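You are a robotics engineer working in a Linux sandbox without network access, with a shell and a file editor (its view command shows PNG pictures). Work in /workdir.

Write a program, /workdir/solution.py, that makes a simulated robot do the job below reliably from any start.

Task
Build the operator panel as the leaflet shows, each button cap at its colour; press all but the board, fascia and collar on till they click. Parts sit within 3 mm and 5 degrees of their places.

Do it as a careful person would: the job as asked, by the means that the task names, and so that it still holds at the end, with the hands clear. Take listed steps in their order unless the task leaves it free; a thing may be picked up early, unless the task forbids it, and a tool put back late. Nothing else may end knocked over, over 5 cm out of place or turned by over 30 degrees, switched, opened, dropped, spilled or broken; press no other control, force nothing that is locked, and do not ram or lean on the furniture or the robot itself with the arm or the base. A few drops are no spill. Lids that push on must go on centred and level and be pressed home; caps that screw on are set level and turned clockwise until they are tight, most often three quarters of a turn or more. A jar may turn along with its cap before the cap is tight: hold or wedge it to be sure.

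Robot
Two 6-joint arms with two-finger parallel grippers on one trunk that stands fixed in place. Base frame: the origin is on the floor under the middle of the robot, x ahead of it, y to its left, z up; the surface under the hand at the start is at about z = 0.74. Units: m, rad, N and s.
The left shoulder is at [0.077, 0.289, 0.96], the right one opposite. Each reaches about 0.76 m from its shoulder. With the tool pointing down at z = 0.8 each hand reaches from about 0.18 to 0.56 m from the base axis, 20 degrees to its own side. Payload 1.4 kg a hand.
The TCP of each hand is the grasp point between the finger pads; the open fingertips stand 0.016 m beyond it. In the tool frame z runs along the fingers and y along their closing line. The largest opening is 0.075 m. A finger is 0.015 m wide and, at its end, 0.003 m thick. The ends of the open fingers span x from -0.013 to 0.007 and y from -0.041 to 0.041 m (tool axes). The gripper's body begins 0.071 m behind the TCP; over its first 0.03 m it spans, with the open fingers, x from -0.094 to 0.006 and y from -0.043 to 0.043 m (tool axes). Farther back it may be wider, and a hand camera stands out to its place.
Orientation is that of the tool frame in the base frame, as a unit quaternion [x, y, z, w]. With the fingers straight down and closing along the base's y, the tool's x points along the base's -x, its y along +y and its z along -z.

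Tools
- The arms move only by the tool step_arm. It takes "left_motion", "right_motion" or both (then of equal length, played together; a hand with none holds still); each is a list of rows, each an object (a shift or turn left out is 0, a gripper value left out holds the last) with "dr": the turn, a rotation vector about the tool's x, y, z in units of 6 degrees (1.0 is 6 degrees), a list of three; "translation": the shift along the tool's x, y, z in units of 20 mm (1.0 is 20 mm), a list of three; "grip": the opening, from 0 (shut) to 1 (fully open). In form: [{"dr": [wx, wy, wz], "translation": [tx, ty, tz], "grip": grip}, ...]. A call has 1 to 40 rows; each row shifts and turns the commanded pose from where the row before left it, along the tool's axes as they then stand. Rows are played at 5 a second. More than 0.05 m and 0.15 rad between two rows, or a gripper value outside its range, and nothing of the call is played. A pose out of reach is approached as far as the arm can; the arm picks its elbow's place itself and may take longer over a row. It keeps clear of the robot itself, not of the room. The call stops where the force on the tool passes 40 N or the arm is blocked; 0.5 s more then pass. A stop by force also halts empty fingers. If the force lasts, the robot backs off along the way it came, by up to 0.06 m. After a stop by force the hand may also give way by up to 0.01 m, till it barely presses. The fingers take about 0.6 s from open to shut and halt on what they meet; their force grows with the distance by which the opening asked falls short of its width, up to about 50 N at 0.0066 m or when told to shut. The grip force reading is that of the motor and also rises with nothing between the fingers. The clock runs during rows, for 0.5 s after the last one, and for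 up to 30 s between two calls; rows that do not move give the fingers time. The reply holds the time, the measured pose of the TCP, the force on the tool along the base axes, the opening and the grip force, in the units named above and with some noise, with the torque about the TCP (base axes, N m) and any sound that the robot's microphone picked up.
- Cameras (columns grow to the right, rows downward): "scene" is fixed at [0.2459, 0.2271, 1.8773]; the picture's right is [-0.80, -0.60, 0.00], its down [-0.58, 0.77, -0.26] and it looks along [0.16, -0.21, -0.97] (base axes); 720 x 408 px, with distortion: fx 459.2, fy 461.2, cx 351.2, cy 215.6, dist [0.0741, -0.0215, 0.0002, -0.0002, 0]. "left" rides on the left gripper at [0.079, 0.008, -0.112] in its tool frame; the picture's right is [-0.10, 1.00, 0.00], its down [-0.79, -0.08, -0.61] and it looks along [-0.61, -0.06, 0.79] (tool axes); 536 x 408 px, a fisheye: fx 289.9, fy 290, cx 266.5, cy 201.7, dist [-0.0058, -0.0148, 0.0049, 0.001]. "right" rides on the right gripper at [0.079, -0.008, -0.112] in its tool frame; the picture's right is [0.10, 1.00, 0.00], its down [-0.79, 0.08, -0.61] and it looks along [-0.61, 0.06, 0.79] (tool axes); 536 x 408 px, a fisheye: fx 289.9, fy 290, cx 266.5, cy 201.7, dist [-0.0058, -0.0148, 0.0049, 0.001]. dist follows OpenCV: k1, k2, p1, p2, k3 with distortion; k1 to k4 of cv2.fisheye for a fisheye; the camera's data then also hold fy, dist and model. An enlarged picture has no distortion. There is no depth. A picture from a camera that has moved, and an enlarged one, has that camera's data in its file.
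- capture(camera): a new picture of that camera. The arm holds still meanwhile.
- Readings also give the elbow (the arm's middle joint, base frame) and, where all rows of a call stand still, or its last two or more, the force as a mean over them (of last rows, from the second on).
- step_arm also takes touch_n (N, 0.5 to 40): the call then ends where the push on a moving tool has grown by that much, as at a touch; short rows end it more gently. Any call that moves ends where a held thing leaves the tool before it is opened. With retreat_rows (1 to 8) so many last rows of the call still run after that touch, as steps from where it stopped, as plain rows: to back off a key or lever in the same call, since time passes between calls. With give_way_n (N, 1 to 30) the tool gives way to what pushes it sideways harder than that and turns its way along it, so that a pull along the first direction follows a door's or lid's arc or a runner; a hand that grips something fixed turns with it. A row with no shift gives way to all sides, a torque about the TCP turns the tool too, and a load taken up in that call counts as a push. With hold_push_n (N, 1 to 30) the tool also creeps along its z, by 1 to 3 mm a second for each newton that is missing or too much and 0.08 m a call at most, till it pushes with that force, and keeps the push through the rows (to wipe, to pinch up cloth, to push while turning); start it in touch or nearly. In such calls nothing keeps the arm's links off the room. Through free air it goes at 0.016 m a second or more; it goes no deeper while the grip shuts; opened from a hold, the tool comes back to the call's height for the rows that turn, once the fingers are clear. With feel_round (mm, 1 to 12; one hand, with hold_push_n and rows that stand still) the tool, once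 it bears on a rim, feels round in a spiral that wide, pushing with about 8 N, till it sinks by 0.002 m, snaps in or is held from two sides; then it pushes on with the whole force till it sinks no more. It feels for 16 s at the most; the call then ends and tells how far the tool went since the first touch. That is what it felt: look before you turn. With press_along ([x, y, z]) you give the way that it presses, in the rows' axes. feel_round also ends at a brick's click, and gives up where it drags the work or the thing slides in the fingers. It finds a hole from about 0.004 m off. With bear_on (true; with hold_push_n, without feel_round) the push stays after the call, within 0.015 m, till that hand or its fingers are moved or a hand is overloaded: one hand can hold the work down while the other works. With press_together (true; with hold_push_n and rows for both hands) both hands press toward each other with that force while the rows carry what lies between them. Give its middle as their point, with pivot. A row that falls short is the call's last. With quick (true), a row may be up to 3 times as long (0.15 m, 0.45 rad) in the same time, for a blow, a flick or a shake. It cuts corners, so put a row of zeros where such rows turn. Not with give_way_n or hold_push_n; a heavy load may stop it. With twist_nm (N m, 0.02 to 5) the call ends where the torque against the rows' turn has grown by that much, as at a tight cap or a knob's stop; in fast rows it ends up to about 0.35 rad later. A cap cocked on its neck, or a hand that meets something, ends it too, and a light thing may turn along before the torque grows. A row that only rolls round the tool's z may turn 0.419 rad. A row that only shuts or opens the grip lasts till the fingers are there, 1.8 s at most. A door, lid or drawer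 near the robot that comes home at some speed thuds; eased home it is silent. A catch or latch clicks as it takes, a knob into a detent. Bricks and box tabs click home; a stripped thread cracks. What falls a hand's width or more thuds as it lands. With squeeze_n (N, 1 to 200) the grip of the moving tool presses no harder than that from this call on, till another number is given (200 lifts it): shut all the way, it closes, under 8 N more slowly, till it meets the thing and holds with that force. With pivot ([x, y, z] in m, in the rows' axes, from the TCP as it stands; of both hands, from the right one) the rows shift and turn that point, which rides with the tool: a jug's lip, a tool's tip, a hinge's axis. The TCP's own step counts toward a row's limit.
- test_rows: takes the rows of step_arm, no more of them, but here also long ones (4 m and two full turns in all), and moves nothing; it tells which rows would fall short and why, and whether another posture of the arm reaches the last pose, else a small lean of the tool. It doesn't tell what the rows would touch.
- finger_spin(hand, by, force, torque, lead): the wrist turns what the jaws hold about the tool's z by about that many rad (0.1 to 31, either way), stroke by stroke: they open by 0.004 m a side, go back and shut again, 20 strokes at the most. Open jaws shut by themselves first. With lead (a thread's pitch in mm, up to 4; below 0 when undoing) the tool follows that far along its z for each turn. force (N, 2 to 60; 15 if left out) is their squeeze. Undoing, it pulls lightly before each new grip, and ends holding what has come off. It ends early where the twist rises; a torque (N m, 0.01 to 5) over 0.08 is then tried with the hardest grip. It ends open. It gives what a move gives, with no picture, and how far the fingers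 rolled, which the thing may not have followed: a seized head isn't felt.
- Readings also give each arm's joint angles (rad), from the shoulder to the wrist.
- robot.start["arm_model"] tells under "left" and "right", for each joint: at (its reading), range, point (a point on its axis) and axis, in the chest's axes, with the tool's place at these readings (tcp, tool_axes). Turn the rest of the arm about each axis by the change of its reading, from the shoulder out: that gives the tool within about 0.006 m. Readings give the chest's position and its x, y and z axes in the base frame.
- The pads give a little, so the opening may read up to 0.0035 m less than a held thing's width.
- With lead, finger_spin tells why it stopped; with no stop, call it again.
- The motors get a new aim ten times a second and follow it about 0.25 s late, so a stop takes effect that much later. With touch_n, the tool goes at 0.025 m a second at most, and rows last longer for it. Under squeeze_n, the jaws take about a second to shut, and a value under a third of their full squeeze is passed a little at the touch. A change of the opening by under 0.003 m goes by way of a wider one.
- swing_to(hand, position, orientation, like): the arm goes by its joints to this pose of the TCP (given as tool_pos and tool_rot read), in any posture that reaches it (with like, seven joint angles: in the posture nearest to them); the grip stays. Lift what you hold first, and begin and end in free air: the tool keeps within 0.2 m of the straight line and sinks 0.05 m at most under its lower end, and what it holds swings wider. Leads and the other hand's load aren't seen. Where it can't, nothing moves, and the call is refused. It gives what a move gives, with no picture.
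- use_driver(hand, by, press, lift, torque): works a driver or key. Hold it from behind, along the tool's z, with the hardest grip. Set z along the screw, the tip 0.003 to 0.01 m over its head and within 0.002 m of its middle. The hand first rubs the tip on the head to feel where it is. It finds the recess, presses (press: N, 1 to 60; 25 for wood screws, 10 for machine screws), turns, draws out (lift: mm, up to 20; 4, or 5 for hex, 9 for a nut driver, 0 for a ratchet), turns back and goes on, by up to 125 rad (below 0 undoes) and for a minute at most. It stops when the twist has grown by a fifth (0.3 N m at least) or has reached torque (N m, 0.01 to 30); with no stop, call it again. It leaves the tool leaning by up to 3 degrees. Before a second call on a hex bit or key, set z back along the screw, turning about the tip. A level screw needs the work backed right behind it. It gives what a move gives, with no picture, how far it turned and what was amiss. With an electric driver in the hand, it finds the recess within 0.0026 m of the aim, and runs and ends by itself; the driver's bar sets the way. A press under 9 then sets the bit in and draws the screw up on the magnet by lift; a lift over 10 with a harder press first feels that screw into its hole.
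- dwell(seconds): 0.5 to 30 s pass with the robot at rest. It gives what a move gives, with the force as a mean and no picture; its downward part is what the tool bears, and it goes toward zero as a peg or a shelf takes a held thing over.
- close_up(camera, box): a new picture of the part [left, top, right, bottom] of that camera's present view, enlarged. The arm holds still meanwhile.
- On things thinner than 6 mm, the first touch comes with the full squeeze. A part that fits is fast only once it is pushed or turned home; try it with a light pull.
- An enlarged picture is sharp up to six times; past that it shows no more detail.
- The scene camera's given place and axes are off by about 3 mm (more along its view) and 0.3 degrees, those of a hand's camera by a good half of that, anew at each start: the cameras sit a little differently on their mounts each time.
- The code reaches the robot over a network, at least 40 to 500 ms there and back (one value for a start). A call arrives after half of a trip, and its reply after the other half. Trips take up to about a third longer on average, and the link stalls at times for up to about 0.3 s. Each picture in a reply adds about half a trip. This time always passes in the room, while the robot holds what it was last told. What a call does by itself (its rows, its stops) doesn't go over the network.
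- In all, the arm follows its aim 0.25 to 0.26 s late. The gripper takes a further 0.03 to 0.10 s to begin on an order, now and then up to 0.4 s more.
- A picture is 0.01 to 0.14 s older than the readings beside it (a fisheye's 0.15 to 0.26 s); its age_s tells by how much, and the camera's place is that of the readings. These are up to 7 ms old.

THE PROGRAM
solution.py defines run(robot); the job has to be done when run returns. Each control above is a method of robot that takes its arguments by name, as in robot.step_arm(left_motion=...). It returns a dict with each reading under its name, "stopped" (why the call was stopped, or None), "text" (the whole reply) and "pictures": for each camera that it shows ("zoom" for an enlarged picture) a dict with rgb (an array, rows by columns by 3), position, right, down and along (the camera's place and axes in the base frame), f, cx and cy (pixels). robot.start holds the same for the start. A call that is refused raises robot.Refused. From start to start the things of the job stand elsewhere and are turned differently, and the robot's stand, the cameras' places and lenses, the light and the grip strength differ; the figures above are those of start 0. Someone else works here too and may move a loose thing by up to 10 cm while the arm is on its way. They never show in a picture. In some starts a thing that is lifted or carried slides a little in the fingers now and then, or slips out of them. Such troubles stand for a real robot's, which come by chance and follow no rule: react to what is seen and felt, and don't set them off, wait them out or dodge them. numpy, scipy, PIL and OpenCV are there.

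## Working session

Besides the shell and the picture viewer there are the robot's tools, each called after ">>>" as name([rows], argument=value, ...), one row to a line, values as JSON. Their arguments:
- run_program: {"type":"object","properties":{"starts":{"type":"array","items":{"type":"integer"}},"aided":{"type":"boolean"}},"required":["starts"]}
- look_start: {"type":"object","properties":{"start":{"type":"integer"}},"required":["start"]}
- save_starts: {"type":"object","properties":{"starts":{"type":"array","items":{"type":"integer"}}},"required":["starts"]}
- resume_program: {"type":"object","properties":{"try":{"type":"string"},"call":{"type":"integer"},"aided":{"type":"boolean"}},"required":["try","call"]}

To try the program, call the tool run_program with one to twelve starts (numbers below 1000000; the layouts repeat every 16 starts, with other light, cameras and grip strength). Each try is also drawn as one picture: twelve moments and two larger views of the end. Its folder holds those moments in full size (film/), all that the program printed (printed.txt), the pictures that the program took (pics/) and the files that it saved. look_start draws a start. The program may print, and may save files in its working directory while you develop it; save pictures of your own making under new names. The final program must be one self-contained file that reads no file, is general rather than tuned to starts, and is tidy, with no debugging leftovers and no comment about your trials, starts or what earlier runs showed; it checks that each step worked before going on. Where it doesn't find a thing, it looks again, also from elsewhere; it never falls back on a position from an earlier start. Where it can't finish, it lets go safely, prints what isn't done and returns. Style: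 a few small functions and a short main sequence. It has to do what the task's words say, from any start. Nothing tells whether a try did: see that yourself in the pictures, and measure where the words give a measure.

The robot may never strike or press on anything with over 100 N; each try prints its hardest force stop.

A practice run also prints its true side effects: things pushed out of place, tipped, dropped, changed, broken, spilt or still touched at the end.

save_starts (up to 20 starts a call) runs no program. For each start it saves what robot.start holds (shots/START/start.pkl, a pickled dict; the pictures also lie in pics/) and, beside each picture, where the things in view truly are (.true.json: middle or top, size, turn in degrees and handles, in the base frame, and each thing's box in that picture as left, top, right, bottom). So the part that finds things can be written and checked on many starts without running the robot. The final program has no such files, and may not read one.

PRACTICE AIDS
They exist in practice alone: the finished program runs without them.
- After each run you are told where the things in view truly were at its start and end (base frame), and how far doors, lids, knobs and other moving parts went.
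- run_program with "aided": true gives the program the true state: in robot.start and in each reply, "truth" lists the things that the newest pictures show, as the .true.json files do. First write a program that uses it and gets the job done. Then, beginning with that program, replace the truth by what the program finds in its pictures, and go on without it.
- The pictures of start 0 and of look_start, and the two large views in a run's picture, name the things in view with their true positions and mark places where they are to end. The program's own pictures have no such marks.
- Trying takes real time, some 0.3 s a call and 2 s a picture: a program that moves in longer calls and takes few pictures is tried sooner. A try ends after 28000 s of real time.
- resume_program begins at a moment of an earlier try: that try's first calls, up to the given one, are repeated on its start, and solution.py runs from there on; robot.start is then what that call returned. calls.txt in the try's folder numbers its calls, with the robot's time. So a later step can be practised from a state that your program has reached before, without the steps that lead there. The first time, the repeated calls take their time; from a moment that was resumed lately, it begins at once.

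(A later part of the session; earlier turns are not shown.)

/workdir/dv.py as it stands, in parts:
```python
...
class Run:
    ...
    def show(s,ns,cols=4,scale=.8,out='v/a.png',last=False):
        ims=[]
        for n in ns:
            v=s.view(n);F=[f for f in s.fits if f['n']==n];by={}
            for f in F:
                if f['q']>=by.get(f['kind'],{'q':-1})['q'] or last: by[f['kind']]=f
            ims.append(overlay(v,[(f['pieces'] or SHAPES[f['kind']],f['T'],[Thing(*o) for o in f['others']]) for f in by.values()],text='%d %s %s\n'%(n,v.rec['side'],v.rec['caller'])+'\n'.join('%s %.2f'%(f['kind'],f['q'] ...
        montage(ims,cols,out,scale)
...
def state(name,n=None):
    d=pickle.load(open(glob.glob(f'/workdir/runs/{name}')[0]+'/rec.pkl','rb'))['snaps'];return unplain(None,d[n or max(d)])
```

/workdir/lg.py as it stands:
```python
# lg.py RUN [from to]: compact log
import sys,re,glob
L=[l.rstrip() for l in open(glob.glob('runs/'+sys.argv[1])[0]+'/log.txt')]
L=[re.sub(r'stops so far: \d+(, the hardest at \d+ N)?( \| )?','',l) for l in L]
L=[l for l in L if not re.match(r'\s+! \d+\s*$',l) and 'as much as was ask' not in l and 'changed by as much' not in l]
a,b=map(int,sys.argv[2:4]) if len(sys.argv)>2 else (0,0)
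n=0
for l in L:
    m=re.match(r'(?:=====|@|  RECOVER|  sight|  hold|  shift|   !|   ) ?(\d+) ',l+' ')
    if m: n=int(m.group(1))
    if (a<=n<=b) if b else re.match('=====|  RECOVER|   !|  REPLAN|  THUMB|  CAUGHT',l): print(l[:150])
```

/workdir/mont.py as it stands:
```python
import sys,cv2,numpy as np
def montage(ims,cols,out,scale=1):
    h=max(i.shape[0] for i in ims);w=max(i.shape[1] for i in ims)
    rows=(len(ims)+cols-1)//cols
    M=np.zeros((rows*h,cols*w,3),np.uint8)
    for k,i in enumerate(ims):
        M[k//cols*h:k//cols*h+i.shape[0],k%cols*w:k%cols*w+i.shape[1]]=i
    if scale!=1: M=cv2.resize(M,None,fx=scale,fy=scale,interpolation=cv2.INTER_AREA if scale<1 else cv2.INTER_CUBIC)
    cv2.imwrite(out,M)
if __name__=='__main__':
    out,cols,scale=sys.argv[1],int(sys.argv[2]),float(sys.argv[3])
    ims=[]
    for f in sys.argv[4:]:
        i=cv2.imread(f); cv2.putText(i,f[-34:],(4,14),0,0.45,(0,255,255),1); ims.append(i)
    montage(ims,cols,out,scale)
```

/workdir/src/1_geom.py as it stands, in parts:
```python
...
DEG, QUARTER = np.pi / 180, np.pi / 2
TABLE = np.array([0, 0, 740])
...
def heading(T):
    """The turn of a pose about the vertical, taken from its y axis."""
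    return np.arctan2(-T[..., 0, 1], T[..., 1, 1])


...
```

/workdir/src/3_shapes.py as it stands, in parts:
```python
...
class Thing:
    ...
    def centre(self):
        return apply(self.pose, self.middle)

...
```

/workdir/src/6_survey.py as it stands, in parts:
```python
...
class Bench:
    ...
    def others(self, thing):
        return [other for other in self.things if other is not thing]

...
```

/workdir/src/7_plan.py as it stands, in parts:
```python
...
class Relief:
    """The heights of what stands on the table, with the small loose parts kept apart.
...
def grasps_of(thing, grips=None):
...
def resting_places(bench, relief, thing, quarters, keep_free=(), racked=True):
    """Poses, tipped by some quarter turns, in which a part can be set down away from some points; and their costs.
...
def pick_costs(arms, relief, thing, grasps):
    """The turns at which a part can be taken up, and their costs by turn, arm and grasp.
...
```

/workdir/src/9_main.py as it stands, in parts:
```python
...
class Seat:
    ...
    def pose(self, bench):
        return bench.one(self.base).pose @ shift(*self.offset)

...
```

```bash
cd /workdir && cat src/7_plan.py
```

```text
# ---------------------------------------------------------------- planning

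# A grip: its middle (x, y), the height of the fingertips, the turn of the closing line from
# the part's y axis in degrees, the width between the fingers, and a cost.
GRIPS = {
    'board': [*[(x, -47, 27, 90, 34, 0) for x in (-56, -28, 0, 28, 56)],
              *[(*POST, 31, yaw, 15.4, 0.3) for yaw in range(0, 180, 30)],
              (-85, 12, 27, 0, 46.8, 0.3)],
    'fascia': [(-85, 22, 6, 90, 70, 0.2), *[(x, 57.5, 6, 0, 35, 0) for x in (-26, -12, 2)]],
    'screen': [(0, 0, 5, 0, 32, 0), (0, 0, 5, 90, 72, 2.5)],
    'relay': [(0, 0, low, yaw, width, low / 60) for low in (6, 10) for yaw, width in ((0, 18), (90, 22))],
    'rivet': [(0, 0, 19.3, 0, 14, 0)],
    'window': [(0, 0, 9, 0, 48, 0)],
    'cap': [(0, 0, 5, 0, 18, 0)],
    'knob': [(0, 0, 5, 0, 22, 0)],
    'collar': [(0, 0, 2.8, 0, 44, 0)],
    'mushroom': [(0, 0, 9, 0, 36, 0)],
}
PITCHES = np.arange(-20, 61, 5) * DEG
PAD = shift(z=10)
PLAY = 7
TRANSFER = 1.5
GRID_ORIGIN, GRID_SIZE = np.array([0, -750]), np.array([1200, 1600])


def hand_points(gap):
    """Points on the hand's outside, about gap apart, and the finger that each moves with."""
    finger = []
    for z in np.arange(16, -62, -gap * 0.7):
        back = np.interp(-z, (-16, 0, 11, 23, 54), (-6, -18, -30, -44, -100))
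        thick = np.interp(-z, (-16, 0, 11, 45, 66), (2.2, 5, 7.5, 20, 32))
        finger += [(x, y, z) for x in np.linspace(6, back, 2 + int((6 - back) / gap / (1 + (z < -20))))
                   for y in np.linspace(0, thick, 2 + int(thick / gap / 1.5))]
    palm = [(x, y, -56) for x in np.linspace(16, -114, 2 + int(80 / gap))
            for y in np.linspace(-52, 52, 2 + int(60 / gap))]
    wrist = [(x, y, z) for x, z in ((16, -100), (-114, -100), (-5, -200), (-83, -200)) for y in (-58, 0, 58)]
    camera = [(88 + 22 * np.cos(a), y, -120 + 22 * np.sin(a))
              for a in np.linspace(-0.6, 2.4, 2 + int(30 / gap)) for y in np.linspace(-26, 26, 2 + int(40 / gap))]
    points = np.r_[finger, np.multiply(finger, (1, -1, 1)), palm, wrist, camera]
    sides = np.repeat([1, -1, 0], [len(finger), len(finger), len(points) - 2 * len(finger)])
    return points, np.outer(sides, (0, 0.5, 0))


FINE_HAND, COARSE_HAND = hand_points(6), hand_points(30)


def underside(thing, margin):
    """Points over the footprint of a thing and a margin round it."""
    hx, hy = thing.size[:2] / 2 + margin
    x, y = np.meshgrid(np.linspace(-hx, hx, 2 + int(hx / 5)), np.linspace(-hy, hy, 2 + int(hy / 5)))
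    return np.c_[x.ravel(), y.ravel(), np.full(x.size, 0.5)]


class Relief:
    """The heights of what stands on the table, with the small loose parts kept apart.

    It also knows the tool poses at which something went wrong before.
    """

    def __init__(self, bench, things):
        self.failures = bench.failures
        self.small = [thing for thing in things if thing.loose and not thing.big]
        self.fixed, self.low = np.ones(GRID_SIZE, np.float32), np.zeros(GRID_SIZE, np.float32)
        self.owner = np.zeros(GRID_SIZE, np.int32)
        self.paint(self.fixed, bench.edge, 0, 0)
        solids = [apply(thing.pose, solid) for thing in things if thing not in self.small for solid in thing.solids]
        for solid in sorted(solids, key=lambda solid: solid[:, 2].max()):
            self.paint(self.fixed, solid, solid[:, 2].max(), 1)
        for k, thing in enumerate(self.small):
            self.paint(self.low, thing.body(), thing.body()[:, 2].max() + 4, 4)
            self.paint(self.owner, thing.body(), 1 << k, 4)

    @staticmethod
    def paint(layer, points, value, margin):
        outline = cv2.convexHull((points[:, :2] - GRID_ORIGIN)[:, ::-1].round().astype(np.int32))
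        cv2.fillConvexPoly(layer, outline, float(value))
        if margin:
            cv2.polylines(layer, [outline], True, float(value), 2 * margin)

    def clash(self, points):
        """For sets of points: whether they hit something fixed, and a bit for each small part hit."""
        i, j = np.moveaxis(np.clip(points[..., :2] - GRID_ORIGIN + 0.5, 0, GRID_SIZE - 1).astype(np.int32), -1, 0)
        z = points[..., 2]
        return (z < self.fixed[i, j]).any(-1), np.bitwise_or.reduce(self.owner[i, j] * (z < self.low[i, j]), -1)

    def cost(self, points):
        hit, bits = self.clash(points)
        return np.where(hit, np.inf, TRANSFER * np.bitwise_count(bits))

    def in_the_way(self, points):
        bits = self.clash(points)[1]
        return [thing for k, thing in enumerate(self.small) if bits >> k & 1]


class Grasp:
    """Ways to hold a part: tool poses in the part's frame, openings to come with, and costs."""

    def __init__(self, tool, width, cost):
        self.tool, self.width, self.cost = tool, width, cost
        self.opening = np.minimum(width + PLAY, OPEN)

    def __getitem__(self, k):
        return Grasp(self.tool[k], self.width[k], self.cost[k])

    def hand(self, model=FINE_HAND):
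        """Points on the hand as it comes to each grasp, in the tool's frame."""
        points, spread = model
        return points + spread * np.asarray(self.opening)[..., None, None]


def presses_of(thing):
    """Grips that set the fingertips on top of a part, on its frame if it has one."""
    spans = [(0, 0)] if thing.round else [(0, thing.size[1] - 9), (90, min(thing.size[0] - 9, 73))]
    return [(0, 0, thing.size[2] + 1, yaw, span - PLAY, 0) for yaw, span in spans]


def finger_reach(pitch):
    """How far the fingertips' lowest corner lies under the pads."""
    return 6 * abs(np.cos(pitch)) + 5.5 * abs(np.sin(pitch))


def tipping_grasps(thing):
    """Grasps from all round a toppled part that keep the fingers off the table, also a quarter turn on."""
    pitch = np.arange(-180, 180, 5) * DEG
    foot = 17 if thing.kind == 'rivet' else 2.5
    z = np.where(np.cos(pitch) > 0, foot + finger_reach(pitch), thing.size[2] - 2.5 - finger_reach(pitch))
    x = -np.sign(np.sin(pitch)) * np.maximum(2.5 + finger_reach(pitch + QUARTER) - thing.size[0] / 2, 0)
    tool = shift(x, 0, z) @ turn('y', -pitch) @ DOWN @ inv(PAD)
    return Grasp(tool, np.full(len(pitch), thing.size[0]), np.zeros(len(pitch)))


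def grasps_of(thing, grips=None):
    if thing.tipped:
        return tipping_grasps(thing)
    flips = (0, 180) if SYMMETRY.get(thing.kind) == 1 else (0,)
    x, y, low, yaw, width, cost, flip, pitch = np.array(
        [(*grip, flip, pitch) for grip in grips or GRIPS[thing.kind] for flip in flips for pitch in PITCHES]).T
    tool = shift(x, y, low + finger_reach(pitch)) @ turn('z', (yaw + flip) * DEG) @ turn('y', -pitch) @ DOWN @ inv(PAD)
    grasps = Grasp(tool, width, cost + 0.7 * (pitch - 0.2) ** 2 + 2 * np.maximum(-pitch, 0))
    points = apply(tool, grasps.hand())[:, :, None]
    return grasps[~((points > thing.boxes[:, 0]) & (points < thing.boxes[:, 1])).all(-1).any((1, 2))]


def turns_of(thing, count=24):
    """The turns that leave a part as it was."""
    count = 2 if thing.tipped else SYMMETRY.get(thing.kind, count)
    return turn('z', np.arange(count) * 2 * np.pi / count)


def hand_costs(arm, relief, tools, hands, fine):
    """The cost of the room that the hand needs at some poses; a fine check includes the way up from there."""
    points = apply(tools, hands)
    costs = relief.cost(points)
    near = tools[:, 0, 3] < 360
    for lift in (0, 45) if fine else (0,):
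        costs[near] += np.where(arm.calibration.clearance(shift(z=lift) @ tools[near], hands[near]) > 0, 0, np.inf)
    if fine:
        costs += np.where(arm.calibration.joints(shift(z=45) @ tools)[1] > 0, 0, np.inf)
        for way in ((3, 0, 0), (-3, 0, 0), (0, 3, 0), (0, -3, 0)):
            costs += 0.25 * (relief.cost(points + way) > 0)
    return costs


def reach_costs(arm, relief, poses, grasps, fine):
    """The cost of having the hand in each grasp (last axis) at each pose of the part."""
    tools = poses[..., None, :, :] @ grasps.tool
    q, room = arm.calibration.joints(tools)
    costs = np.where(room > 0.03, 2 * np.maximum(0.35 - room, 0) + 0.15 * (q[..., 4:] ** 2).sum(-1), np.inf)
    for failure in relief.failures:
        costs += np.exp(-(((tools - failure) / (0.3, 0.3, 0.3, 25)) ** 2).sum((-1, -2)))
    index = np.nonzero(np.isfinite(costs))
    for first in range(0, len(index[0]), 2000):
        part = tuple(axis[first:first + 2000] for axis in index)
        hands = grasps[part[-1]].hand(FINE_HAND if fine else COARSE_HAND)
        costs[part] += hand_costs(arm, relief, tools[part], hands, fine)
    return costs


def resting_places(bench, relief, thing, quarters, keep_free=(), racked=True):
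    """Poses, tipped by some quarter turns, in which a part can be set down away from some points; and their costs.

    An upright rivet stands on its tip, so it is better off in the rack.
    """
    yaws = np.arange(0, 1 if thing.round and not thing.tipped else 360 / SYMMETRY.get(thing.kind, 1), 20) * DEG
    if racked and thing.kind == 'rivet' and not quarters:
        x, yaw = (a.ravel() for a in np.meshgrid(RACK_XS, yaws))
        poses = bench.one('rack').pose @ shift(x, 0, 2.5) @ turn('z', yaw)
        return poses, relief.cost(apply(poses, ring(0, 0, 20, 5)))
    x, y, yaw = (a.ravel() for a in np.meshgrid(np.arange(200, 680, 24), np.arange(-420, 540, 24), yaws))
    poses = shift(x, y) @ turn('z', yaw)
    poses = poses[np.isfinite(relief.cost(apply(poses, ring(0, 0, 0.5, *thing.size[:2] / 2 + 8))))]
    if len(keep_free):
        poses = poses[KDTree(keep_free[:, :2]).query(poses[:, :2, 3])[0] > norm(thing.size[:2]) / 2 + 15]
    costs = relief.cost(apply(poses, underside(thing, 8 if thing.big else 30 if thing.tipped else 16)))
    costs += norm(poses[:, :2, 3] - bench.one('housing').pose[:2, 3], axis=1) / 1000
    keep = np.argsort(costs, kind='stable')[:min(np.isfinite(costs).sum(), 4000)]
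    keep = np.random.default_rng(0).permutation(keep)[:2000 if thing.big else 700]
    return poses[keep] @ thing.rest(quarters), costs[keep]


class Transfer:
    """One arm takes a part in some grasp to a pose; room is the space that takes.

    The grasp is meant for the part as it lies after a turn about its own axis.
    """

    def __init__(self, arm, thing, grasp, turn_first, end, final, relief):
        self.arm, self.thing, self.grasp, self.end, self.final = arm, thing, grasp, end, final
        self.turn, self.start = turn_first, thing.pose @ turn_first
        points = np.vstack([*apply(np.array([self.start, end]) @ grasp.tool, grasp.hand()),
                            apply(end, underside(thing, 8))])
        self.room, self.blockers = points[points[:, 2] < 35], relief.in_the_way(points)


def costs_at(arms, relief, thing, grasps, poses, fine=True):
    """The costs of having a part at some poses, by its turn, the arm and the grasp (last axes)."""
    turned = poses[..., None, :, :] @ turns_of(thing, 24 if fine else 12)
    return np.stack([reach_costs(arm, relief, turned, grasps, fine) for arm in arms], -2)


def pick_costs(arms, relief, thing, grasps):
    """The turns at which a part can be taken up, and their costs by turn, arm and grasp.

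    At a pinch, a small box is taken askew, and the closing fingers square it.
    """
    skews, extra = np.zeros(1), np.zeros(1)
    if thing.tipped == 2:
        skews, extra = np.arange(0, 180, 15), np.zeros(12)
    elif thing.kind in ('relay', 'screen', 'window'):
        skews, extra = np.array([0, -12, 12]), np.array([0, 2.5, 2.5])
    skews = turn('z', skews * DEG)
    costs = costs_at(arms, relief, thing, grasps, thing.pose @ skews) + extra[:, None, None, None]
    return (skews[:, None] @ turns_of(thing)).reshape(-1, 4, 4), np.concatenate(costs)


def cheapest_way(start, end, stops, stop_costs, grasp_costs):
    """The cost of the best chain of transfers, its first arm and grasp, and its stops.

    start, end and each of stops hold the costs of being there by arm and grasp.
    Without an end, the first stop is the goal.
    """
    values, onwards = [np.full(start.shape, np.inf) if end is None else end], []
    for _ in range(1 if end is None else 3):
        further = 0 if end is None else TRANSFER + (stops + grasp_costs + values[-1]).min((1, 2))
        onwards.append(stop_costs + further)
        values.append(np.minimum(values[0], (stops + onwards[-1][:, None, None]).min(0, initial=np.inf)))
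    total = start + grasp_costs + values.pop()
    first = way = np.unravel_index(total.argmin(), total.shape)
    chain = []
    while onwards and (stops[:, *way] + onwards[-1]).min(initial=np.inf) < values[0][way]:
        chain.append((stops[:, *way] + onwards.pop()).argmin())
        way = np.unravel_index((stops[chain[-1]] + grasp_costs + values[len(onwards)]).argmin(), total.shape)
    return total.min(), first, chain


def plan(bench, arms, thing, goals, keep_free=(), hold=None):
    """The cost of bringing a part to one of some goals, or out of the way, and the first transfer.

    Stops on the way are first judged roughly, and exactly once they are part of the best chain.
    """
    relief = Relief(bench, bench.others(thing))
    grasps, turns = hold.grasp() if hold else grasps_of(thing), turns_of(thing)
    costs = partial(costs_at, arms, relief, thing, grasps)
    starts, here = (turns, np.zeros((1, 1, 1))) if hold else pick_costs(arms, relief, thing, grasps)
    there = None if goals is None else costs(goals) + abs(wrap(4 * tilt(goals)))[:, None, None, None]
    ends = here.min(0), None if goals is None else there.min((0, 1))
    cost, way, chain = cheapest_way(*ends, here[:0], np.zeros(0), grasps.cost)
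    if cost > TRANSFER + 0.5 and np.isfinite(here).any():
        places, place_costs = resting_places(bench, relief, thing, thing.tipped, keep_free, not hold)
        stops = np.concatenate([costs(some, False).min(1) for some in np.array_split(places, 1 + len(places) // 100)])
        exact = {}
        while True:
            cost, way, chain = cheapest_way(*ends, stops, place_costs, grasps.cost)
            if cost == np.inf or exact.keys() >= set(chain):
                break
            for n in chain:
                exact[n] = costs(places[n])
                stops[n] = exact[n].min(0)
    if cost == np.inf:
        return cost, None
    poses, there = (places[chain[0]], exact[chain[0]]) if chain else (goals[:, None], there)
    end = (poses @ turns).reshape(-1, 4, 4)[there[..., *way].argmin()]
    return cost, Transfer(arms[way[0]], thing, grasps[way[1]], starts[here[:, *way].argmin()], end, not chain, relief)


def plan_righting(bench, arms, thing):
    """The next transfer toward turning a toppled part a quarter turn back.

    On the table it may be let go somewhat short of that, as it settles by itself.
    """
    goals, costs = resting_places(bench, Relief(bench, bench.others(thing)), thing, thing.tipped - 1)
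    goals = goals[costs < costs.min(initial=np.inf) + TRANSFER][:200]
    if thing.kind != 'rivet' or thing.tipped == 2:
        goals = np.concatenate([goals @ shift(*thing.middle) @ turn('y', lean * DEG) @ shift(*-thing.middle)
                                for lean in (-20, -10, 10, 20)])
        goals = shift(z=1.5 - apply(goals, thing.points)[..., 2].min(1)) @ goals
    _, move = plan(bench, arms, thing, goals) if len(goals) else (np.inf, None)
    if not move:
        raise Trouble(f'the {thing} cannot be stood up again')
    move.final = False
    return move
```

```bash
cd /workdir && sed -n 143,158p runs/040_start130/calls.txt | cut -c1-260; ls runs/040_start130 | head -30; cat sh.py; python lg.py 040_start141 660 780 | cut -c1-200
```

```text
143 194.8 s step_arm
144 196.0 s step_arm
145 197.2 s step_arm
146 198.4 s step_arm
147 200.0 s step_arm
148 201.6 s step_arm
149 209.5 s step_arm
150 210.6 s dwell
151 211.4 s step_arm
152 216.0 s step_arm
153 221.8 s step_arm
154 222.9 s dwell
155 223.0 s close_up
156 229.5 s step_arm
157 233.7 s step_arm
158 234.8 s dwell
calls.txt
film
film.png
log.txt
pics
printed.txt
rec.pkl
solution.py
from dv import *
r=Run(sys.argv[1]);ns=list(map(int,sys.argv[2].split(','))) if len(sys.argv)>2 else list(r.views)
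r.show(ns,cols=int(sys.argv[3]) if len(sys.argv)>3 else 3,scale=float(sys.argv[4]) if len(sys.argv)>4 else .9)
    660 press x1 13.0 : 0.5 -0.3 -1.3 -0.1 -0.1 0.1 Fz 0.3 SNAP
@662
===== 662 white cap l p20 w18 [500. -35.] -> [565. 150.] FINAL
  sight 665 q0.93 st0.76 -2.0 0.1 -0.4 0.0
    670 lower x5  : -1.3 0.1 -3.6 Fz -0.4
  sight 672 q0.98 st0.66 -0.1 -0.2 0.3 0.0
    675 lower x3  : 0.3 -0.6 1.5 Fz -0.2
  picked w16.8 -0.9 0.2 -0.5
  hold 680 q0.98 -0.1 -0.0 0.1 0.0 -0.1 -0.0
  shift 680 q0.96 joint 0.67 -0.6 -0.4 1.6 refine -0.9 0.8 -0.1
    684 lower x3  : -0.1 0.6 10.7 -0.0 0.1 0.2 Fz -0.4
    689 lower x5  : 0.9 -0.6 6.2 -0.2 -0.6 0.2 Fz 4.0
    690 press x1 4.0 : 2.2 -0.1 5.7 -0.3 -0.8 0.2 Fz 5.5
    691 press x1 13.0 : 2.3 -0.8 5.7 -0.4 -1.2 0.4 Fz 8.1
    692 press x1 18.0 : 3.7 0.2 5.2 -0.5 -1.0 0.2 Fz 7.0
   ! 693 stopped in row 11 (left hand): the arm was blocked; the commanded pose is now the measured one
    693 press x1 23.0 : 6.6 -2.9 7.1 -1.1 -1.7 0.4 Fz 0.1
  CAUGHT 693
  hold 698 q1.00 -0.1 0.0 0.0 -0.0 0.0 0.0
  shift 698 q0.96 joint 0.69 -1.3 -0.1 1.5 refine -0.8 0.9 -0.1
    703 lower x4  : -0.2 1.2 9.3 0.1 0.2 -0.1 Fz 0.2
    707 lower x4  : 1.1 0.6 6.2 -0.1 -0.5 -0.0 Fz 3.0
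    708 press x1 4.0 : 1.6 0.8 6.4 -0.2 -0.4 0.2 Fz 2.8
  CAUGHT 708
  hold 712 q0.98 0.0 -0.0 -0.0 0.1 0.0 -0.0
  shift 712 q1.00 joint 0.67 -1.0 -0.1 1.2 refine -0.9 0.9 -0.2
    716 lower x3  : 0.3 -1.6 10.6 0.0 -0.1 0.1 Fz -0.7
    718 lower x2  : 0.3 -1.4 5.1 -0.1 -0.2 0.1 Fz -0.2
    719 press x1 13.0 : 0.9 -0.9 -0.8 -0.1 0.1 -0.1 Fz 1.0 SNAP
@721
===== 721 yellow cap l p30 w18 [ 446. -156.] -> [565.  91.] FINAL
  sight 724 q0.99 st0.65 -0.7 0.2 0.4 0.0
    730 lower x6  : -0.2 0.7 -2.5 Fz -0.5
  sight 732 q1.00 st0.53 -0.5 0.2 0.1 -0.0
    734 lower x2  : 0.2 0.2 -1.1 Fz 0.4
  picked w16.8 -0.8 1.1 -0.0
   ! 737 heard: thud | stopped in row 10 (left hand): the held thing left the tool; the commanded pose is now the measured one
  RECOVER 737 the left arm was stopped in row 10 (left hand): the held thing left the tool; the commanded pose is now the measured one
===== 746 green cap r p40 w18 [ 541. -285.] -> [565.  66.] FINAL
  sight 749 q0.97 st0.52 -0.9 0.1 1.3 0.0
    753 lower x4  : 0.8 -0.7 0.5 Fz -0.1
  sight 755 q0.95 st0.42 -0.9 0.7 0.4 0.0
    758 lower x3  : -0.9 0.0 -0.9 Fz 0.2
  picked w16.8 1.8 0.2 0.2
  hold 763 q0.93 1.1 0.0 0.9 -0.0 -0.0 0.0
  shift 763 q0.90 joint 0.59 0.4 0.6 1.0 refine -0.5 0.7 0.1
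    766 lower x2  : 0.6 0.1 11.3 0.0 0.0 -0.0 Fz 0.5
    771 lower x5  : 2.4 1.3 7.0 0.5 -0.5 -0.0 Fz 2.2
    772 press x1 4.0 : 3.0 1.1 7.3 0.6 -0.5 -0.1 Fz 1.4
  CAUGHT 772
  hold 777 q0.98 -0.2 -0.1 0.1 -0.0 -0.4 -0.0
  shift 777 q0.78 joint 0.57 0.6 -0.8 1.7 refine -0.5 0.6 0.1
```

View /workdir/runs/040_start130/film.png

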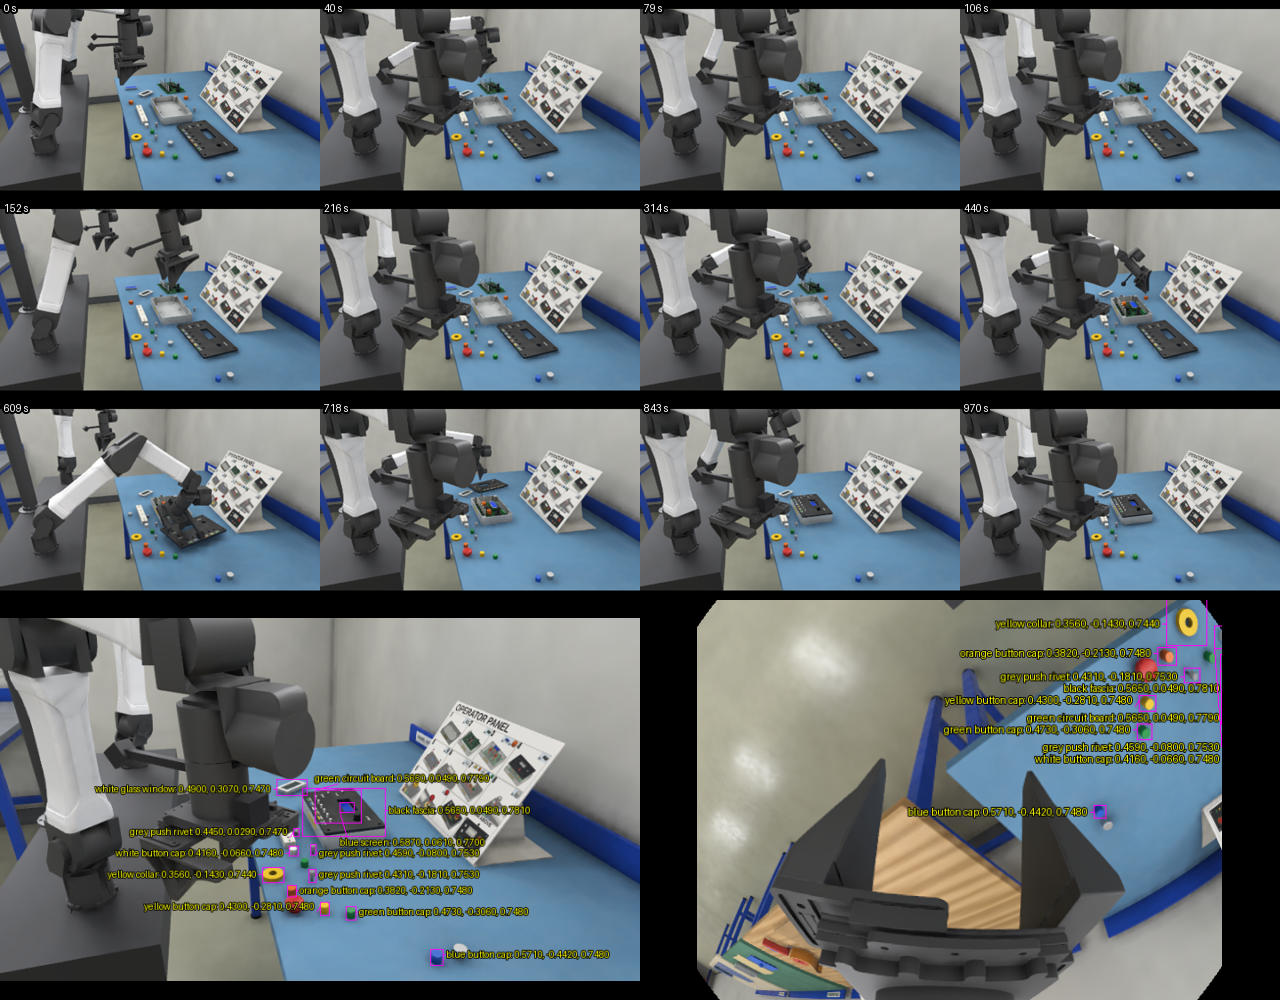

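```bash
cd /workdir && grep -n "^@" runs/040_start130/log.txt | tr '\n' ' '; cat hooks.py; cat plans.sh; cat t5.py; cat dv.py | head -60
```

```text
1:@133 surveyed 14:@185  27:@222  38:@247  50:@274  79:@339  126:@482  
# ==== development hooks (never part of the final program)
import pickle, time, sys, traceback
np.set_printoptions(precision=2, suppress=True, linewidth=190)
LOG = open('log.txt', 'w', buffering=1)
def log(*a): print(*a, file=LOG)
class Rec:
    def __init__(s, robot):
        s._r = robot; s.start = robot.start; s.Refused = robot.Refused; s.n = 0; s.t0 = time.time(); s.views = []; s.fits = []; s.calls = []; s.tag = ''; s.last = robot.start; s.wait = 0; s.more = {}
    def __getattr__(s, name):
        def call(**k):
            t = time.time(); r = getattr(s._r, name)(**k); s.wait += time.time() - t; s.n += 1; s.last = r
            s.calls.append((s.n, name, k, {a: b for a, b in r.items() if a != 'pictures'}))
            extra = said(r) if name in ('step_arm', 'dwell') else ''
            if extra and not extra.startswith('heard: snap') and 'as much as was ask' not in extra: log('   !', s.n, extra[:200])
            return r
        return call
    def save(s):
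        pickle.dump(dict(views=s.views, fits=s.fits, calls=s.calls, start=s.start, **s.more), open('rec.pkl', 'wb'))
REC = None
_close_up = Arm.close_up
def _cu(self, box):
    v = _close_up(self, box); v.n = REC.n
    REC.views.append(dict(n=REC.n, side=self.side, f=v.f, cx=v.c[0], cy=v.c[1], camera=v.camera, tool=v.tool, width=self.width, reading=self.reading, tag=REC.tag, gain=self.gain, caller=sys._getframe(1).f_code.co_name + '<' + sys._getframe(2).f_code.co_name))
    return v
Arm.close_up = _cu
_fit = View.fit
def _f(self, pieces, T, spread, others=(), **k):
    out = _fit(self, pieces, T, spread, others, **k)
    kind = next((a for a, b in SHAPES.items() if b is pieces), None)
    REC.fits.append(dict(n=getattr(self, 'n', -1), kind=kind, pieces=None if kind else [(np.float32(a), b, c) for a, b, c in pieces], T0=T, spread=spread, others=[(o.kind, o.pose) for o in others], k=k, T=out[0], q=out[1], cov=out[2], caller=sys._getframe(1).f_code.co_name))
    return out
View.fit = _f
real_run = run
def run(robot):
    global REC
    REC = Rec(robot)
    try: experiment(REC)
    except Exception: traceback.print_exc(file=sys.stdout, limit=-4)
    REC.save(); print('calls', REC.n, 'real %.0f wait %.0f' % (time.time() - REC.t0, REC.wait))
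def plain(arms, bench, **extra):
    return pickle.dumps(dict(arms=[dict({k: v for k, v in a.__dict__.items() if k not in ('robot', 'calibration', 'picture', 'reply', 'other', 'hold')}, picture={k: v for k, v in a.picture.items() if k != 'rgb'}, terms=a.calibration.terms, sights=a.calibration.sights) for a in arms],
        things=[{k: v for k, v in t.__dict__.items() if k not in ('pieces', 'solids', 'points', 'boxes', 'size', 'middle')} for t in bench.things], bench={k: v for k, v in bench.__dict__.items() if k not in ('things', 'stands', 'votes')}, extra=extra))
def snap(arms, bench, label='', **extra):
    REC.more.setdefault('snaps', {})[REC.n] = plain(arms, bench, **extra); log('@%d %s' % (REC.n, label))
def unplain(R, data):
    d = pickle.loads(data); arms = []
    for s in d['arms']:
        a = Arm.__new__(Arm); a.calibration = Calibration(s['side']); a.calibration.terms = s.pop('terms'); a.calibration.sights = s.pop('sights'); s.pop('base', None); a.__dict__.update(s); a.robot = R; a.hold = None; a.at_rest = False; arms.append(a)
    arms[0].other, arms[1].other = arms[::-1]
    things = []
    for s in d['things']:
        t = Thing(s['kind'], s['pose'], s['colour']); t.__dict__.update(s); things.append(t)
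    bench = Bench(things[0]); bench.__dict__.update(d['bench']); bench.things = things
    bench.votes = -50 * norm((bench.stands - bench.one('leaflet').pose)[:, :3] * [200, 200, 0, 1], axis=(1, 2))
    return arms, bench, d['extra']
def restore(R, run, n):
    R.n = n
    return unplain(R, pickle.load(open('/workdir/runs/%s/rec.pkl' % run, 'rb'))['snaps'][n])
def tw(T): return untwist(T) * [1, 1, 1, 57.3, 57.3, 57.3]
def said(reply): return ' | '.join(l for l in reply['text'].split('\n') if l and not l.startswith(('left_', 'right_', 'chest', 'stops so far', 't:', 'left joints', 'right joints')))
export OMP_NUM_THREADS=1; (python t5.py 0 1 2 3 4 5 6 7 > v/p0.txt 2>&1 &  python t5.py 8 9 10 11 12 13 14 15 > v/p1.txt 2>&1; wait); cat v/p0.txt v/p1.txt
from dv import *
import time
src=open('hooks.py').read();exec(src[src.index('def unplain'):src.index('def restore')])
def layout(s):
    f=sorted(glob.glob(f'runs/0[12][19]_start{s+16}/rec.pkl'))[-1];d=pickle.load(open(f,'rb'));arms,B,_=unplain(None,list(d['snaps'].values())[-1])
    if '019' in f:
        r=Run(f.split('/')[1]);C=Bench(B.things[0]);[C.place_leaflet(r.view(n)) for n,v in r.views.items() if v['caller'].startswith('scan')];B.one('leaflet').pose=C.one('leaflet').pose
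    return arms,B
def cached(s):
    import os
    if not os.path.exists(f'v/lay{s}.pkl'):
        exec(src[src.index('def plain'):src.index('def snap')],globals());open(f'v/lay{s}.pkl','wb').write(plain(*layout(s)))
    return unplain(None,open(f'v/lay{s}.pkl','rb').read())[:2]
def desc(m):
    g=m.grasp.tool;return '%s%s p%.0f w%.0f'%(m.arm.side[0],'!' if m.final else '(%.0f,%.0f,%.0f)'%(*m.end[:2,3],heading(m.end)/DEG),np.degrees(np.arccos(-g[2,2])),m.grasp.width)+(' t%.0f'%(tilt(m.end)/DEG) if tilt(m.end)>.01 else '')
def simulate(arms,B,verbose=True):
    out=[];n=0;S=steps_of_leaflet()
    for s,c in zip(S[6],'green blue white orange yellow green'.split()): s.colour=c
    while m:=early_transfer(arms,B,sum(S,[])):
        out.append('early %s %s'%(m.thing.kind,desc(m)));m.thing.pose=m.end;n+=1
        if n>8: break
    for seats in S:
        txt=[];kind=seats[0].kind;k=0
        while seats:
            try:
                k+=1
                if k>16: raise Trouble('LOOP')
                seat,m=next_transfer(arms,B,seats);n+=1;m.thing.pose=m.end
                if m.thing.kind!=kind: txt.append('[%s]'%m.thing.kind)
                elif not m.final or kind in('window','screen','board','fascia'): txt.append(desc(m))
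                if m.final: m.thing.pose=seat.pose(B);m.thing.loose=False;seats.remove(seat)
            except Trouble as e:
                txt.append('FAIL '+str(e));seat=seats.pop();t=[t for t in B.things if seat.takes(t)][0]
                if verbose: why(B,arms,t,seat.pose(B))
                t.pose=seat.pose(B);t.loose=False
        if txt: out.append(kind+':'+' '.join(txt))
    return n,out
def why(B,arms,t,goal):
    rel=Relief(B,B.others(t));G=grasps_of(t);tu=turns_of(t);o=[]
    class Free:
        failures=[];cost=staticmethod(lambda p:np.zeros(p.shape[:-2]))
    for name,P in(('start',t.pose),('end',goal)):
        for a in arms:
            c=reach_costs(a,rel,P@tu,G,True).min(0);c0=reach_costs(a,Free,P@tu,G,True).min(0)
            f=lambda c:' '.join('w%.0f:%d..%d'%(w,*np.percentile([np.degrees(np.arccos(-g[2,2])).round() for g in G.tool[np.isfinite(c)&(G.width==w)]],[0,100])) for w in np.unique(G.width[np.isfinite(c)]))
            o.append(f'{name} {a.side[0]} ok[{f(c)}] reach[{f(c0)}]')
    print('  ',t.kind,t.pose[:2,3].round(),'%.0f'%(heading(t.pose)/DEG),'->',goal[:2,3].round(),'; '.join(o))
if __name__=='__main__':
  for s in map(int,sys.argv[1:]):
    arms,B=cached(s);t0=time.time();n,out=simulate(arms,B)
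    print(s,n,'%.0fs'%(time.time()-t0),' | '.join(out),flush=True)
# development helpers (offline)
import glob,pickle,sys,json
for _f in sorted(glob.glob('/workdir/src/[0-9]*.py')): exec(compile(open(_f).read(),_f,'exec'))
from mont import montage
def aim(point, yaw, pitch):
    """A tool pose with a level closing line; pitch leans the fingers forward."""
    return shift(*point) @ turn('z', yaw) @ turn('y', -pitch) @ DOWN
np.set_printoptions(precision=2,suppress=True,linewidth=190)
def readpose(r,h):
    T=shift(*(np.multiply(r[h+'_tool_pos'],1000)-TABLE));T[:3,:3]=Rotation.from_quat(r[h+'_tool_rot']).as_matrix();return T
PAL=dict(red=(0,0,255),orange=(0,128,255),yellow=(0,255,255),green=(0,200,0),blue=(255,0,0),bench=(200,170,130),black=(40,40,40),white=(255,255,255))
def labels(v,gain=None):
    im=np.zeros_like(v.rgb)
    for k,m in v.colours.items(): im[m]=PAL[k]
    return im
def overlay(v,items,scale=1,text='',im=None):
    im=cv2.resize(v.rgb[:,:,::-1].copy(),None,fx=scale,fy=scale) if im is None else im
    for pieces,T,*others in items:
        P,n,sh=v.outline(pieces,T,*others)
        if len(P)<2: continue
        uv=v.pixels(apply(T,P));way,w=v.edges(uv,n,sh,2)
        for u,e,ww in zip(uv,way,w): cv2.circle(im,tuple(np.round(((u+.5)*scale-.5)*16).astype(int)),14,(0,255,0) if abs(e)<1.2 and ww>0 else(0,0,255),-1,cv2.LINE_AA,4)
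    for i,t in enumerate(text.split('\n')): cv2.putText(im,t,(4,16+18*i),0,.55,(0,0,0),3);cv2.putText(im,t,(4,16+18*i),0,.55,(0,255,255),1)
    return im
def oldview(p): return View(p,picture_pose(p),readpose(p['r'],p['cam']),p['r'][p['cam']+'_width']*1000,np.ones(3))
class Run:
    def __init__(s,name):
        s.dir=glob.glob(f'/workdir/runs/{name}')[0];s.d=pickle.load(open(s.dir+'/rec.pkl','rb'));s.views={v['n']:v for v in s.d['views']};s.fits=s.d['fits'];s.calls=s.d['calls']
        fs=sorted(glob.glob(s.dir+'/pics/*_zoom.png'),key=lambda f:int(f.split('/')[-1].split('_')[0]));s.files=dict(zip(list(s.views)[::-1],fs[::-1]))
    def view(s,n):
        r=s.views[n];rgb=cv2.imread(s.files[n])[:,:,::-1].copy()
        v=View(dict(r,rgb=rgb),r['camera'],r['tool'],r['width'],r['gain']);v.rec=r;v.gain=r['gain'];v.n=n;return v
    def show(s,ns,cols=4,scale=.8,out='v/a.png',last=False):
        ims=[]
        for n in ns:
            v=s.view(n);F=[f for f in s.fits if f['n']==n];by={}
            for f in F:
                if f['q']>=by.get(f['kind'],{'q':-1})['q'] or last: by[f['kind']]=f
            ims.append(overlay(v,[(f['pieces'] or SHAPES[f['kind']],f['T'],[Thing(*o) for o in f['others']]) for f in by.values()],text='%d %s %s\n'%(n,v.rec['side'],v.rec['caller'])+'\n'.join('%s %.2f'%(f['kind'],f['q']) for f in by.values())))
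        montage(ims,cols,out,scale)
_h=open('/workdir/hooks.py').read();exec(_h[_h.index('def plain'):_h.index('def snap')]+_h[_h.index('def unplain'):_h.index('def restore')])
def state(name,n=None):
    d=pickle.load(open(glob.glob(f'/workdir/runs/{name}')[0]+'/rec.pkl','rb'))['snaps'];return unplain(None,d[n or max(d)])
```

```bash
cd /workdir && cat > t69.py <<'E'
from dv import *
arms,B,x=state('040_start130',482)
for t in B.things: print(t, t.centre().round(), t.tipped, round(heading(t.pose)/DEG), t.loose)
t=[t for t in B.things if t.tipped][0]
print(t.pose.round(2))
rel=Relief(B,B.others(t));G=grasps_of(t)
starts,here=pick_costs(arms,rel,t,G)
print(here.shape)
for n in range(len(here)):
  for a in range(2):
    print(n,a,[(int(np.arange(-180,180,5)[k]),round(float(here[n,a,k]),1)) for k in np.nonzero(np.isfinite(here[n,a]))[0]])
for q in (0,1):
    goals,costs=resting_places(B,rel,t,q);print(q,len(goals),np.isfinite(costs).sum(),np.sort(costs)[:10])
E
python t69.py; sed -n 95,143p src/3_shapes.py
```

```text
housing [576.  35.  20.] 0 -88 False
leaflet [803. -14. 156.] 0 -90 False
rack [426.  32.   9.] 0 -88 False
fascia [576.  35.  42.] 0 -88 False
collar [ 374. -162.    5.] 0 112 True
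relay [558. -10.  27.] 0 -88 False
mushroom [ 400. -282.   11.] 0 108 True
white cap [431. -83.   8.] 0 136 True
green cap [ 447. -138.    8.] 0 129 True
yellow cap [ 452. -296.    8.] 0 112 True
knob [368.  36.   9.] 0 45 True
rivet [476. -98.  13.] 0 134 True
rivet [ 452. -201.   13.] 0 128 True
board [576.  35.  39.] 0 -88 False
window [490. 290.   8.] 0 37 True
rivet [572. 216.  13.] 0 163 True
screen [597.  47.  30.] 0 -88 False
relay [555.  82.  27.] 0 -88 False
green cap [ 497. -323.    8.] 0 10 True
knob [ 644. -456.    9.] 0 172 True
blue cap [ 599. -456.    8.] 0 156 True
orange cap [ 399. -235.    8.] 0 -176 True
rivet [456.   9.   7.] 1 -113 True
[[ -0.     0.92  -0.39 460.85]
 [ -0.    -0.39  -0.92  20.97]
 [ -1.     0.     0.     7.  ]
 [  0.     0.     0.     1.  ]]
(2, 2, 72)
0 0 []
0 1 []
1 0 []
1 1 []
0 72 72 [0. 0. 0. 0. 0. 0. 0. 0. 0. 0.]
1 700 700 [0.17 0.17 0.17 0.17 0.17 0.18 0.18 0.18 0.18 0.18]
    'cap': [lathe(EITHER, 0, 0, (0.7, 9.05), (15.3, 9.05), (16.6, 8.05)), line(EITHER, 0, 0, 16.6, 8.05),
            line(DARKER, 0, 0, 0.7, 3.3)],
    'knob': [lathe(EITHER, 0, 0, (0.8, 11.05), (16.2, 11.05), (18.4, 10.1)), line(EITHER, 0, 0, 18.4, 10.1),
             line(DARKER, 0, 0, 0.8, 3.7)],
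    'collar': [block(EITHER, 0, 0, (1.2, 9.6), 22), line(LIGHTER, 0, 0, 9.6, 22), line(DARKER, 0, 0, 9.6, 8.5)],
    'mushroom': [lathe(EITHER, 0, 0, (10, 18), (19, 18), (21.7, 16)), line(EITHER, 0, 0, 21.7, 16),
                 block(EITHER, 0, 0, (0.4, 10), 12)],
}
TOPPLERS = ('rivet', 'cap', 'knob')
SYMMETRY = {'housing': 1, 'leaflet': 1, 'board': 1, 'fascia': 1, 'rack': 2, 'screen': 2, 'relay': 2, 'window': 2}


class Thing:
    """Something on the table, with the pose at which it was last seen."""

    def __init__(self, kind, pose, colour=None):
        self.kind, self.pose, self.colour = kind, pose, colour
        self.pieces = SHAPES[kind]
        self.solids = [points for points, _, solid in self.pieces if solid]
        self.points = np.vstack(self.solids)
        self.boxes = np.array([[points.min(0), points.max(0)] for points in self.solids])
        self.size = self.points.max(0) * [2, 2, 1]
        self.middle = np.array([0, 0, self.size[2] / 2])
        self.round, self.big = kind not in SYMMETRY, self.size[0] > 100
        self.sureness = 0
        self.loose = kind not in ('housing', 'rack', 'leaflet')

    def __str__(self):
        return f'{self.colour} cap' if self.kind == 'cap' else self.kind

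    def body(self):
        return apply(self.pose, self.points)

    def centre(self):
        return apply(self.pose, self.middle)

    @property
    def tipped(self):
        """The quarter turns from upright: 1 for a part on its side, 2 for one upside down."""
        return round(tilt(self.pose) / QUARTER)

    def rest(self, quarters):
        """The part's pose over a place on the table when it is tipped by some quarter turns."""
        return shift(z=self.size[(2, 0, 2)[quarters]] / 2) @ turn('y', quarters * QUARTER) @ shift(*-self.middle)

    def settle(self):
        """Takes the part to have come to rest on the table from about its present pose."""
        yaw = np.arctan2(self.pose[1, 2], self.pose[0, 2]) if self.tipped == 1 else heading(self.pose)
        self.pose = shift(*self.centre()[:2]) @ turn('z', yaw) @ self.rest(self.tipped)
```

```bash
cd /workdir && python - <<'E'
from dv import *
r=Run('040_start130')
for n,name,k,rep in r.calls[144:153]:
    rows=k.get('left_motion') or []
    print(n,name,len(rows),'w%.1f'%(rep['left_width']*1000),'gf',rep['left_grasp_force'],np.array(rep['left_tool_pos'])*1000-TABLE,rep['stopped'],[l for l in rep['text'].split('\n') if 'heard' in l])
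r.show([140,141,142,143],cols=2,scale=1) if 0 else r.show([n for n in r.views if 136<n<147],cols=3,scale=.9)
E
grep -h -A7 "=====.* rivet" runs/03[367]*/log.txt runs/040*/log.txt | grep -E "=====|picked" | paste - - | grep picked | awk '{print $5,$(NF-3)}' | sort | uniq -c | sort -k2,2V | awk '{printf "%s %s x%s; ",$2,$3,$1}'
```

```text
145 step_arm 3 w21.1 gf 0.1 [683.8  22.3  50.2] None []
146 step_arm 3 w21.1 gf 0.1 [683.1  20.8  46.4] None []
147 step_arm 4 w12.2 gf 54.0 [684.3  19.8  47.2] None []
148 step_arm 5 w12.2 gf 54.0 [682.6  20.3  66.1] None []
149 step_arm 36 w0.0 gf 41.2 [410.3 114.4  91.8] None []
150 dwell 0 w0.0 gf 40.8 [410.3 114.5  91.7] None []
151 step_arm 20 w0.0 gf 41.0 [409.8 115.1  90.9] stopped in row 1 (left hand): the held thing left the tool; the commanded pose is now the measured one []
152 step_arm 20 w0.0 gf 40.6 [256.8 478.1 260.6] None []
153 step_arm 0 w0.0 gf 41.0 [257.1 477.8 260.6] None []
0.0 [ x1; 0.0 -> x6; 0.1 -> x6; 0.2 -> x3; 0.3 -> x2; 0.4 -> x4; 1.0 -> x1; p0 w12.4 x1; p0 w12.3 x2; p5 w12.6 x1; p10 w12.1 x1; p10 w12.6 x1; p10 w12.2 x4; p10 w12.4 x7; p10 w12.5 x7; p10 w12.3 x13; p15 w12.2 x1; p15 w12.5 x1; p15 w12.3 x2; p15 w12.4 x2; p20 w12.2 x2; p20 w12.3 x2; p20 w12.4 x3; p25 w12.3 x1; p25 w12.5 x1; p25 w12.4 x2; p30 w12.2 x1; p30 w12.5 x1; p30 w12.3 x2; p30 w12.4 x2; p35 w12.2 x1; p35 w12.4 x2; p40 w12.1 x1; p40 w12.3 x1; p50 w12.4 x1; p50 w12.5 x1; p50 w12.2 x2; p55 w12.1 x1; p55 w12.4 x1; -0.0 -> x3; -0.1 [ x1; -0.1 -> x8; -0.2 -> x4; -0.3 -> x3; -0.4 -> x3; -0.6 -> x1; -0.8 -> x1; 
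```

```bash
cd /workdir && awk '/===== 319/{f=1} /===== 464/{f=0} f' runs/040_start141/log.txt | grep -v sight | cut -c1-150; echo; awk '/===== 165/{f=1} /===== 238/{f=0} f' runs/040_start135/log.txt | grep -v sight | cut -c1-150
```

```text
===== 319 fascia r p45 w35 [ 685. -156.] -> [ 608. -156.] aside
    328 lower x3  : -2.0 -0.8 -1.4 Fz -0.2 
    333 lower x3  : -3.3 -0.0 -1.1 Fz -0.1 
  picked w34.2 0.4 -0.1 0.3
   ! 337 stopped in row 9 (right hand): the held thing left the tool; the commanded pose is now the measured one
  RECOVER 337 the right arm was stopped in row 9 (right hand): the held thing left the tool; the commanded pose is now the measured one 
===== 347 fascia r p35 w35 [ 671. -144.] -> [ 608. -132.] aside
    353 lower x3  : 2.9 -0.7 1.8 Fz 0.8 
    358 lower x3  : -0.1 0.0 -2.3 Fz 0.6 
   ! 361 stopped in row 4 (right hand): the held thing left the tool; the commanded pose is now the measured one
  RECOVER 361 the right arm was stopped in row 4 (right hand): the held thing left the tool; the commanded pose is now the measured one 
===== 371 fascia r p45 w35 [ 664. -148.] -> [ 608. -132.] aside
    378 lower x4  : -1.8 -0.8 -4.3 Fz 0.7 
    383 lower x3  : 0.3 -0.7 -1.0 Fz 1.1 
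  picked w34.2 0.9 0.6 -0.1
  hold 389 q0.78 1.1 -0.1 -0.2 -0.0 -0.7 -0.2
    392 lower x2  : 0.8 0.4 3.0 -0.1 -0.1 -0.1 Fz -1.2 
    395 lower x3  : 3.5 1.8 1.0 0.0 -1.1 -0.0 Fz 3.0 
===== 397 fascia l p50 w35 [ 608. -132.] -> [632. 420.] aside
    408 lower x4  : -1.1 0.7 -2.8 Fz 0.6 
    414 lower x4  : -1.2 1.0 -4.0 Fz -0.5 
  picked w34.4 3.9 1.4 0.3
  hold 420 q0.79 -0.3 -0.1 0.2 -0.2 0.4 -0.3
    425 lower x4  : 0.8 -0.4 3.2 0.1 -0.1 0.1 Fz -0.7 
    428 lower x3  : 2.2 0.2 2.5 -0.2 -0.3 0.4 Fz 2.5 
===== 430 fascia l p25 w70 [632. 420.] -> [612. 134.] FINAL
    439 lower x6  : -0.5 -0.3 -2.6 Fz -0.6 
    443 lower x2  : 0.4 0.2 0.3 Fz -0.3 
  picked w69.3 -0.1 0.1 0.1
  hold 449 q0.86 0.5 -0.2 -0.4 0.3 0.0 -0.1
  shift 449 q0.99 joint 0.94 1.0 -0.5 1.3 refine -0.0 0.1 -0.0
    452 lower x2  : -1.4 -0.5 23.0 -0.1 0.3 -0.1 Fz -2.6 
    460 lower x8  : 0.5 0.2 -0.6 -0.2 -0.3 0.0 Fz 2.6 
  shift 464 q0.48 joint 0.81 0.2 0.8 0.9 refine -0.2 0.0 -0.0
  inspect 464 q0.91 -0.1 0.0 -0.0 -0.1 0.0 0.0
@464 

===== 165 board l p35 w15 [596. 371.] -> [509.  37.] FINAL
    172 lower x4  : 0.4 1.4 1.5 Fz 0.1 
    179 lower x5  : -0.3 0.1 -0.8 Fz -0.2 
  picked w15.0 0.6 0.9 -0.1
  hold 184 q0.78 2.4 -0.3 -0.3 -0.8 -4.2 -1.3
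  shift 184 q0.78 joint 0.46 0.0 0.0 0.0 refine -0.9 -0.1 -0.4
    186 lower x1  : -3.4 2.6 31.5 0.4 0.5 -0.2 Fz -2.1 
    195 lower x9  : -0.1 -1.9 -0.2 -0.4 0.3 -0.0 Fz 2.1 
  shift 199 q0.83 joint 0.54 -2.8 -0.6 1.4 refine 0.4 0.7 -0.2
  RECOVER 199 the board does not sit in its place 
===== 203 board l p10 w34 [505.  35.] -> [508.  36.] FINAL
    210 lower x3  : -0.0 -0.2 0.2 Fz 0.7 
    217 lower x5  : -2.1 0.8 -1.8 Fz -0.5 
  picked w33.1 2.4 1.4 0.1
  hold 222 q0.89 0.5 -0.0 -0.1 -0.3 -0.1 0.1
  shift 222 q0.97 joint 0.96 0.5 0.6 0.2 refine 0.0 0.0 -0.0
    225 lower x2  : -0.4 -0.0 30.7 -0.2 0.1 0.1 Fz -1.3 
    234 lower x9  : -0.7 -1.4 -1.7 -0.1 0.1 -0.3 Fz 4.8 
  shift 238 q0.98 joint 0.95 -0.7 -0.9 0.4 refine 0.0 0.0 -0.0
  inspect 238 q0.91 -0.1 -0.4 0.2 -0.1 0.1 0.2
@238 
```

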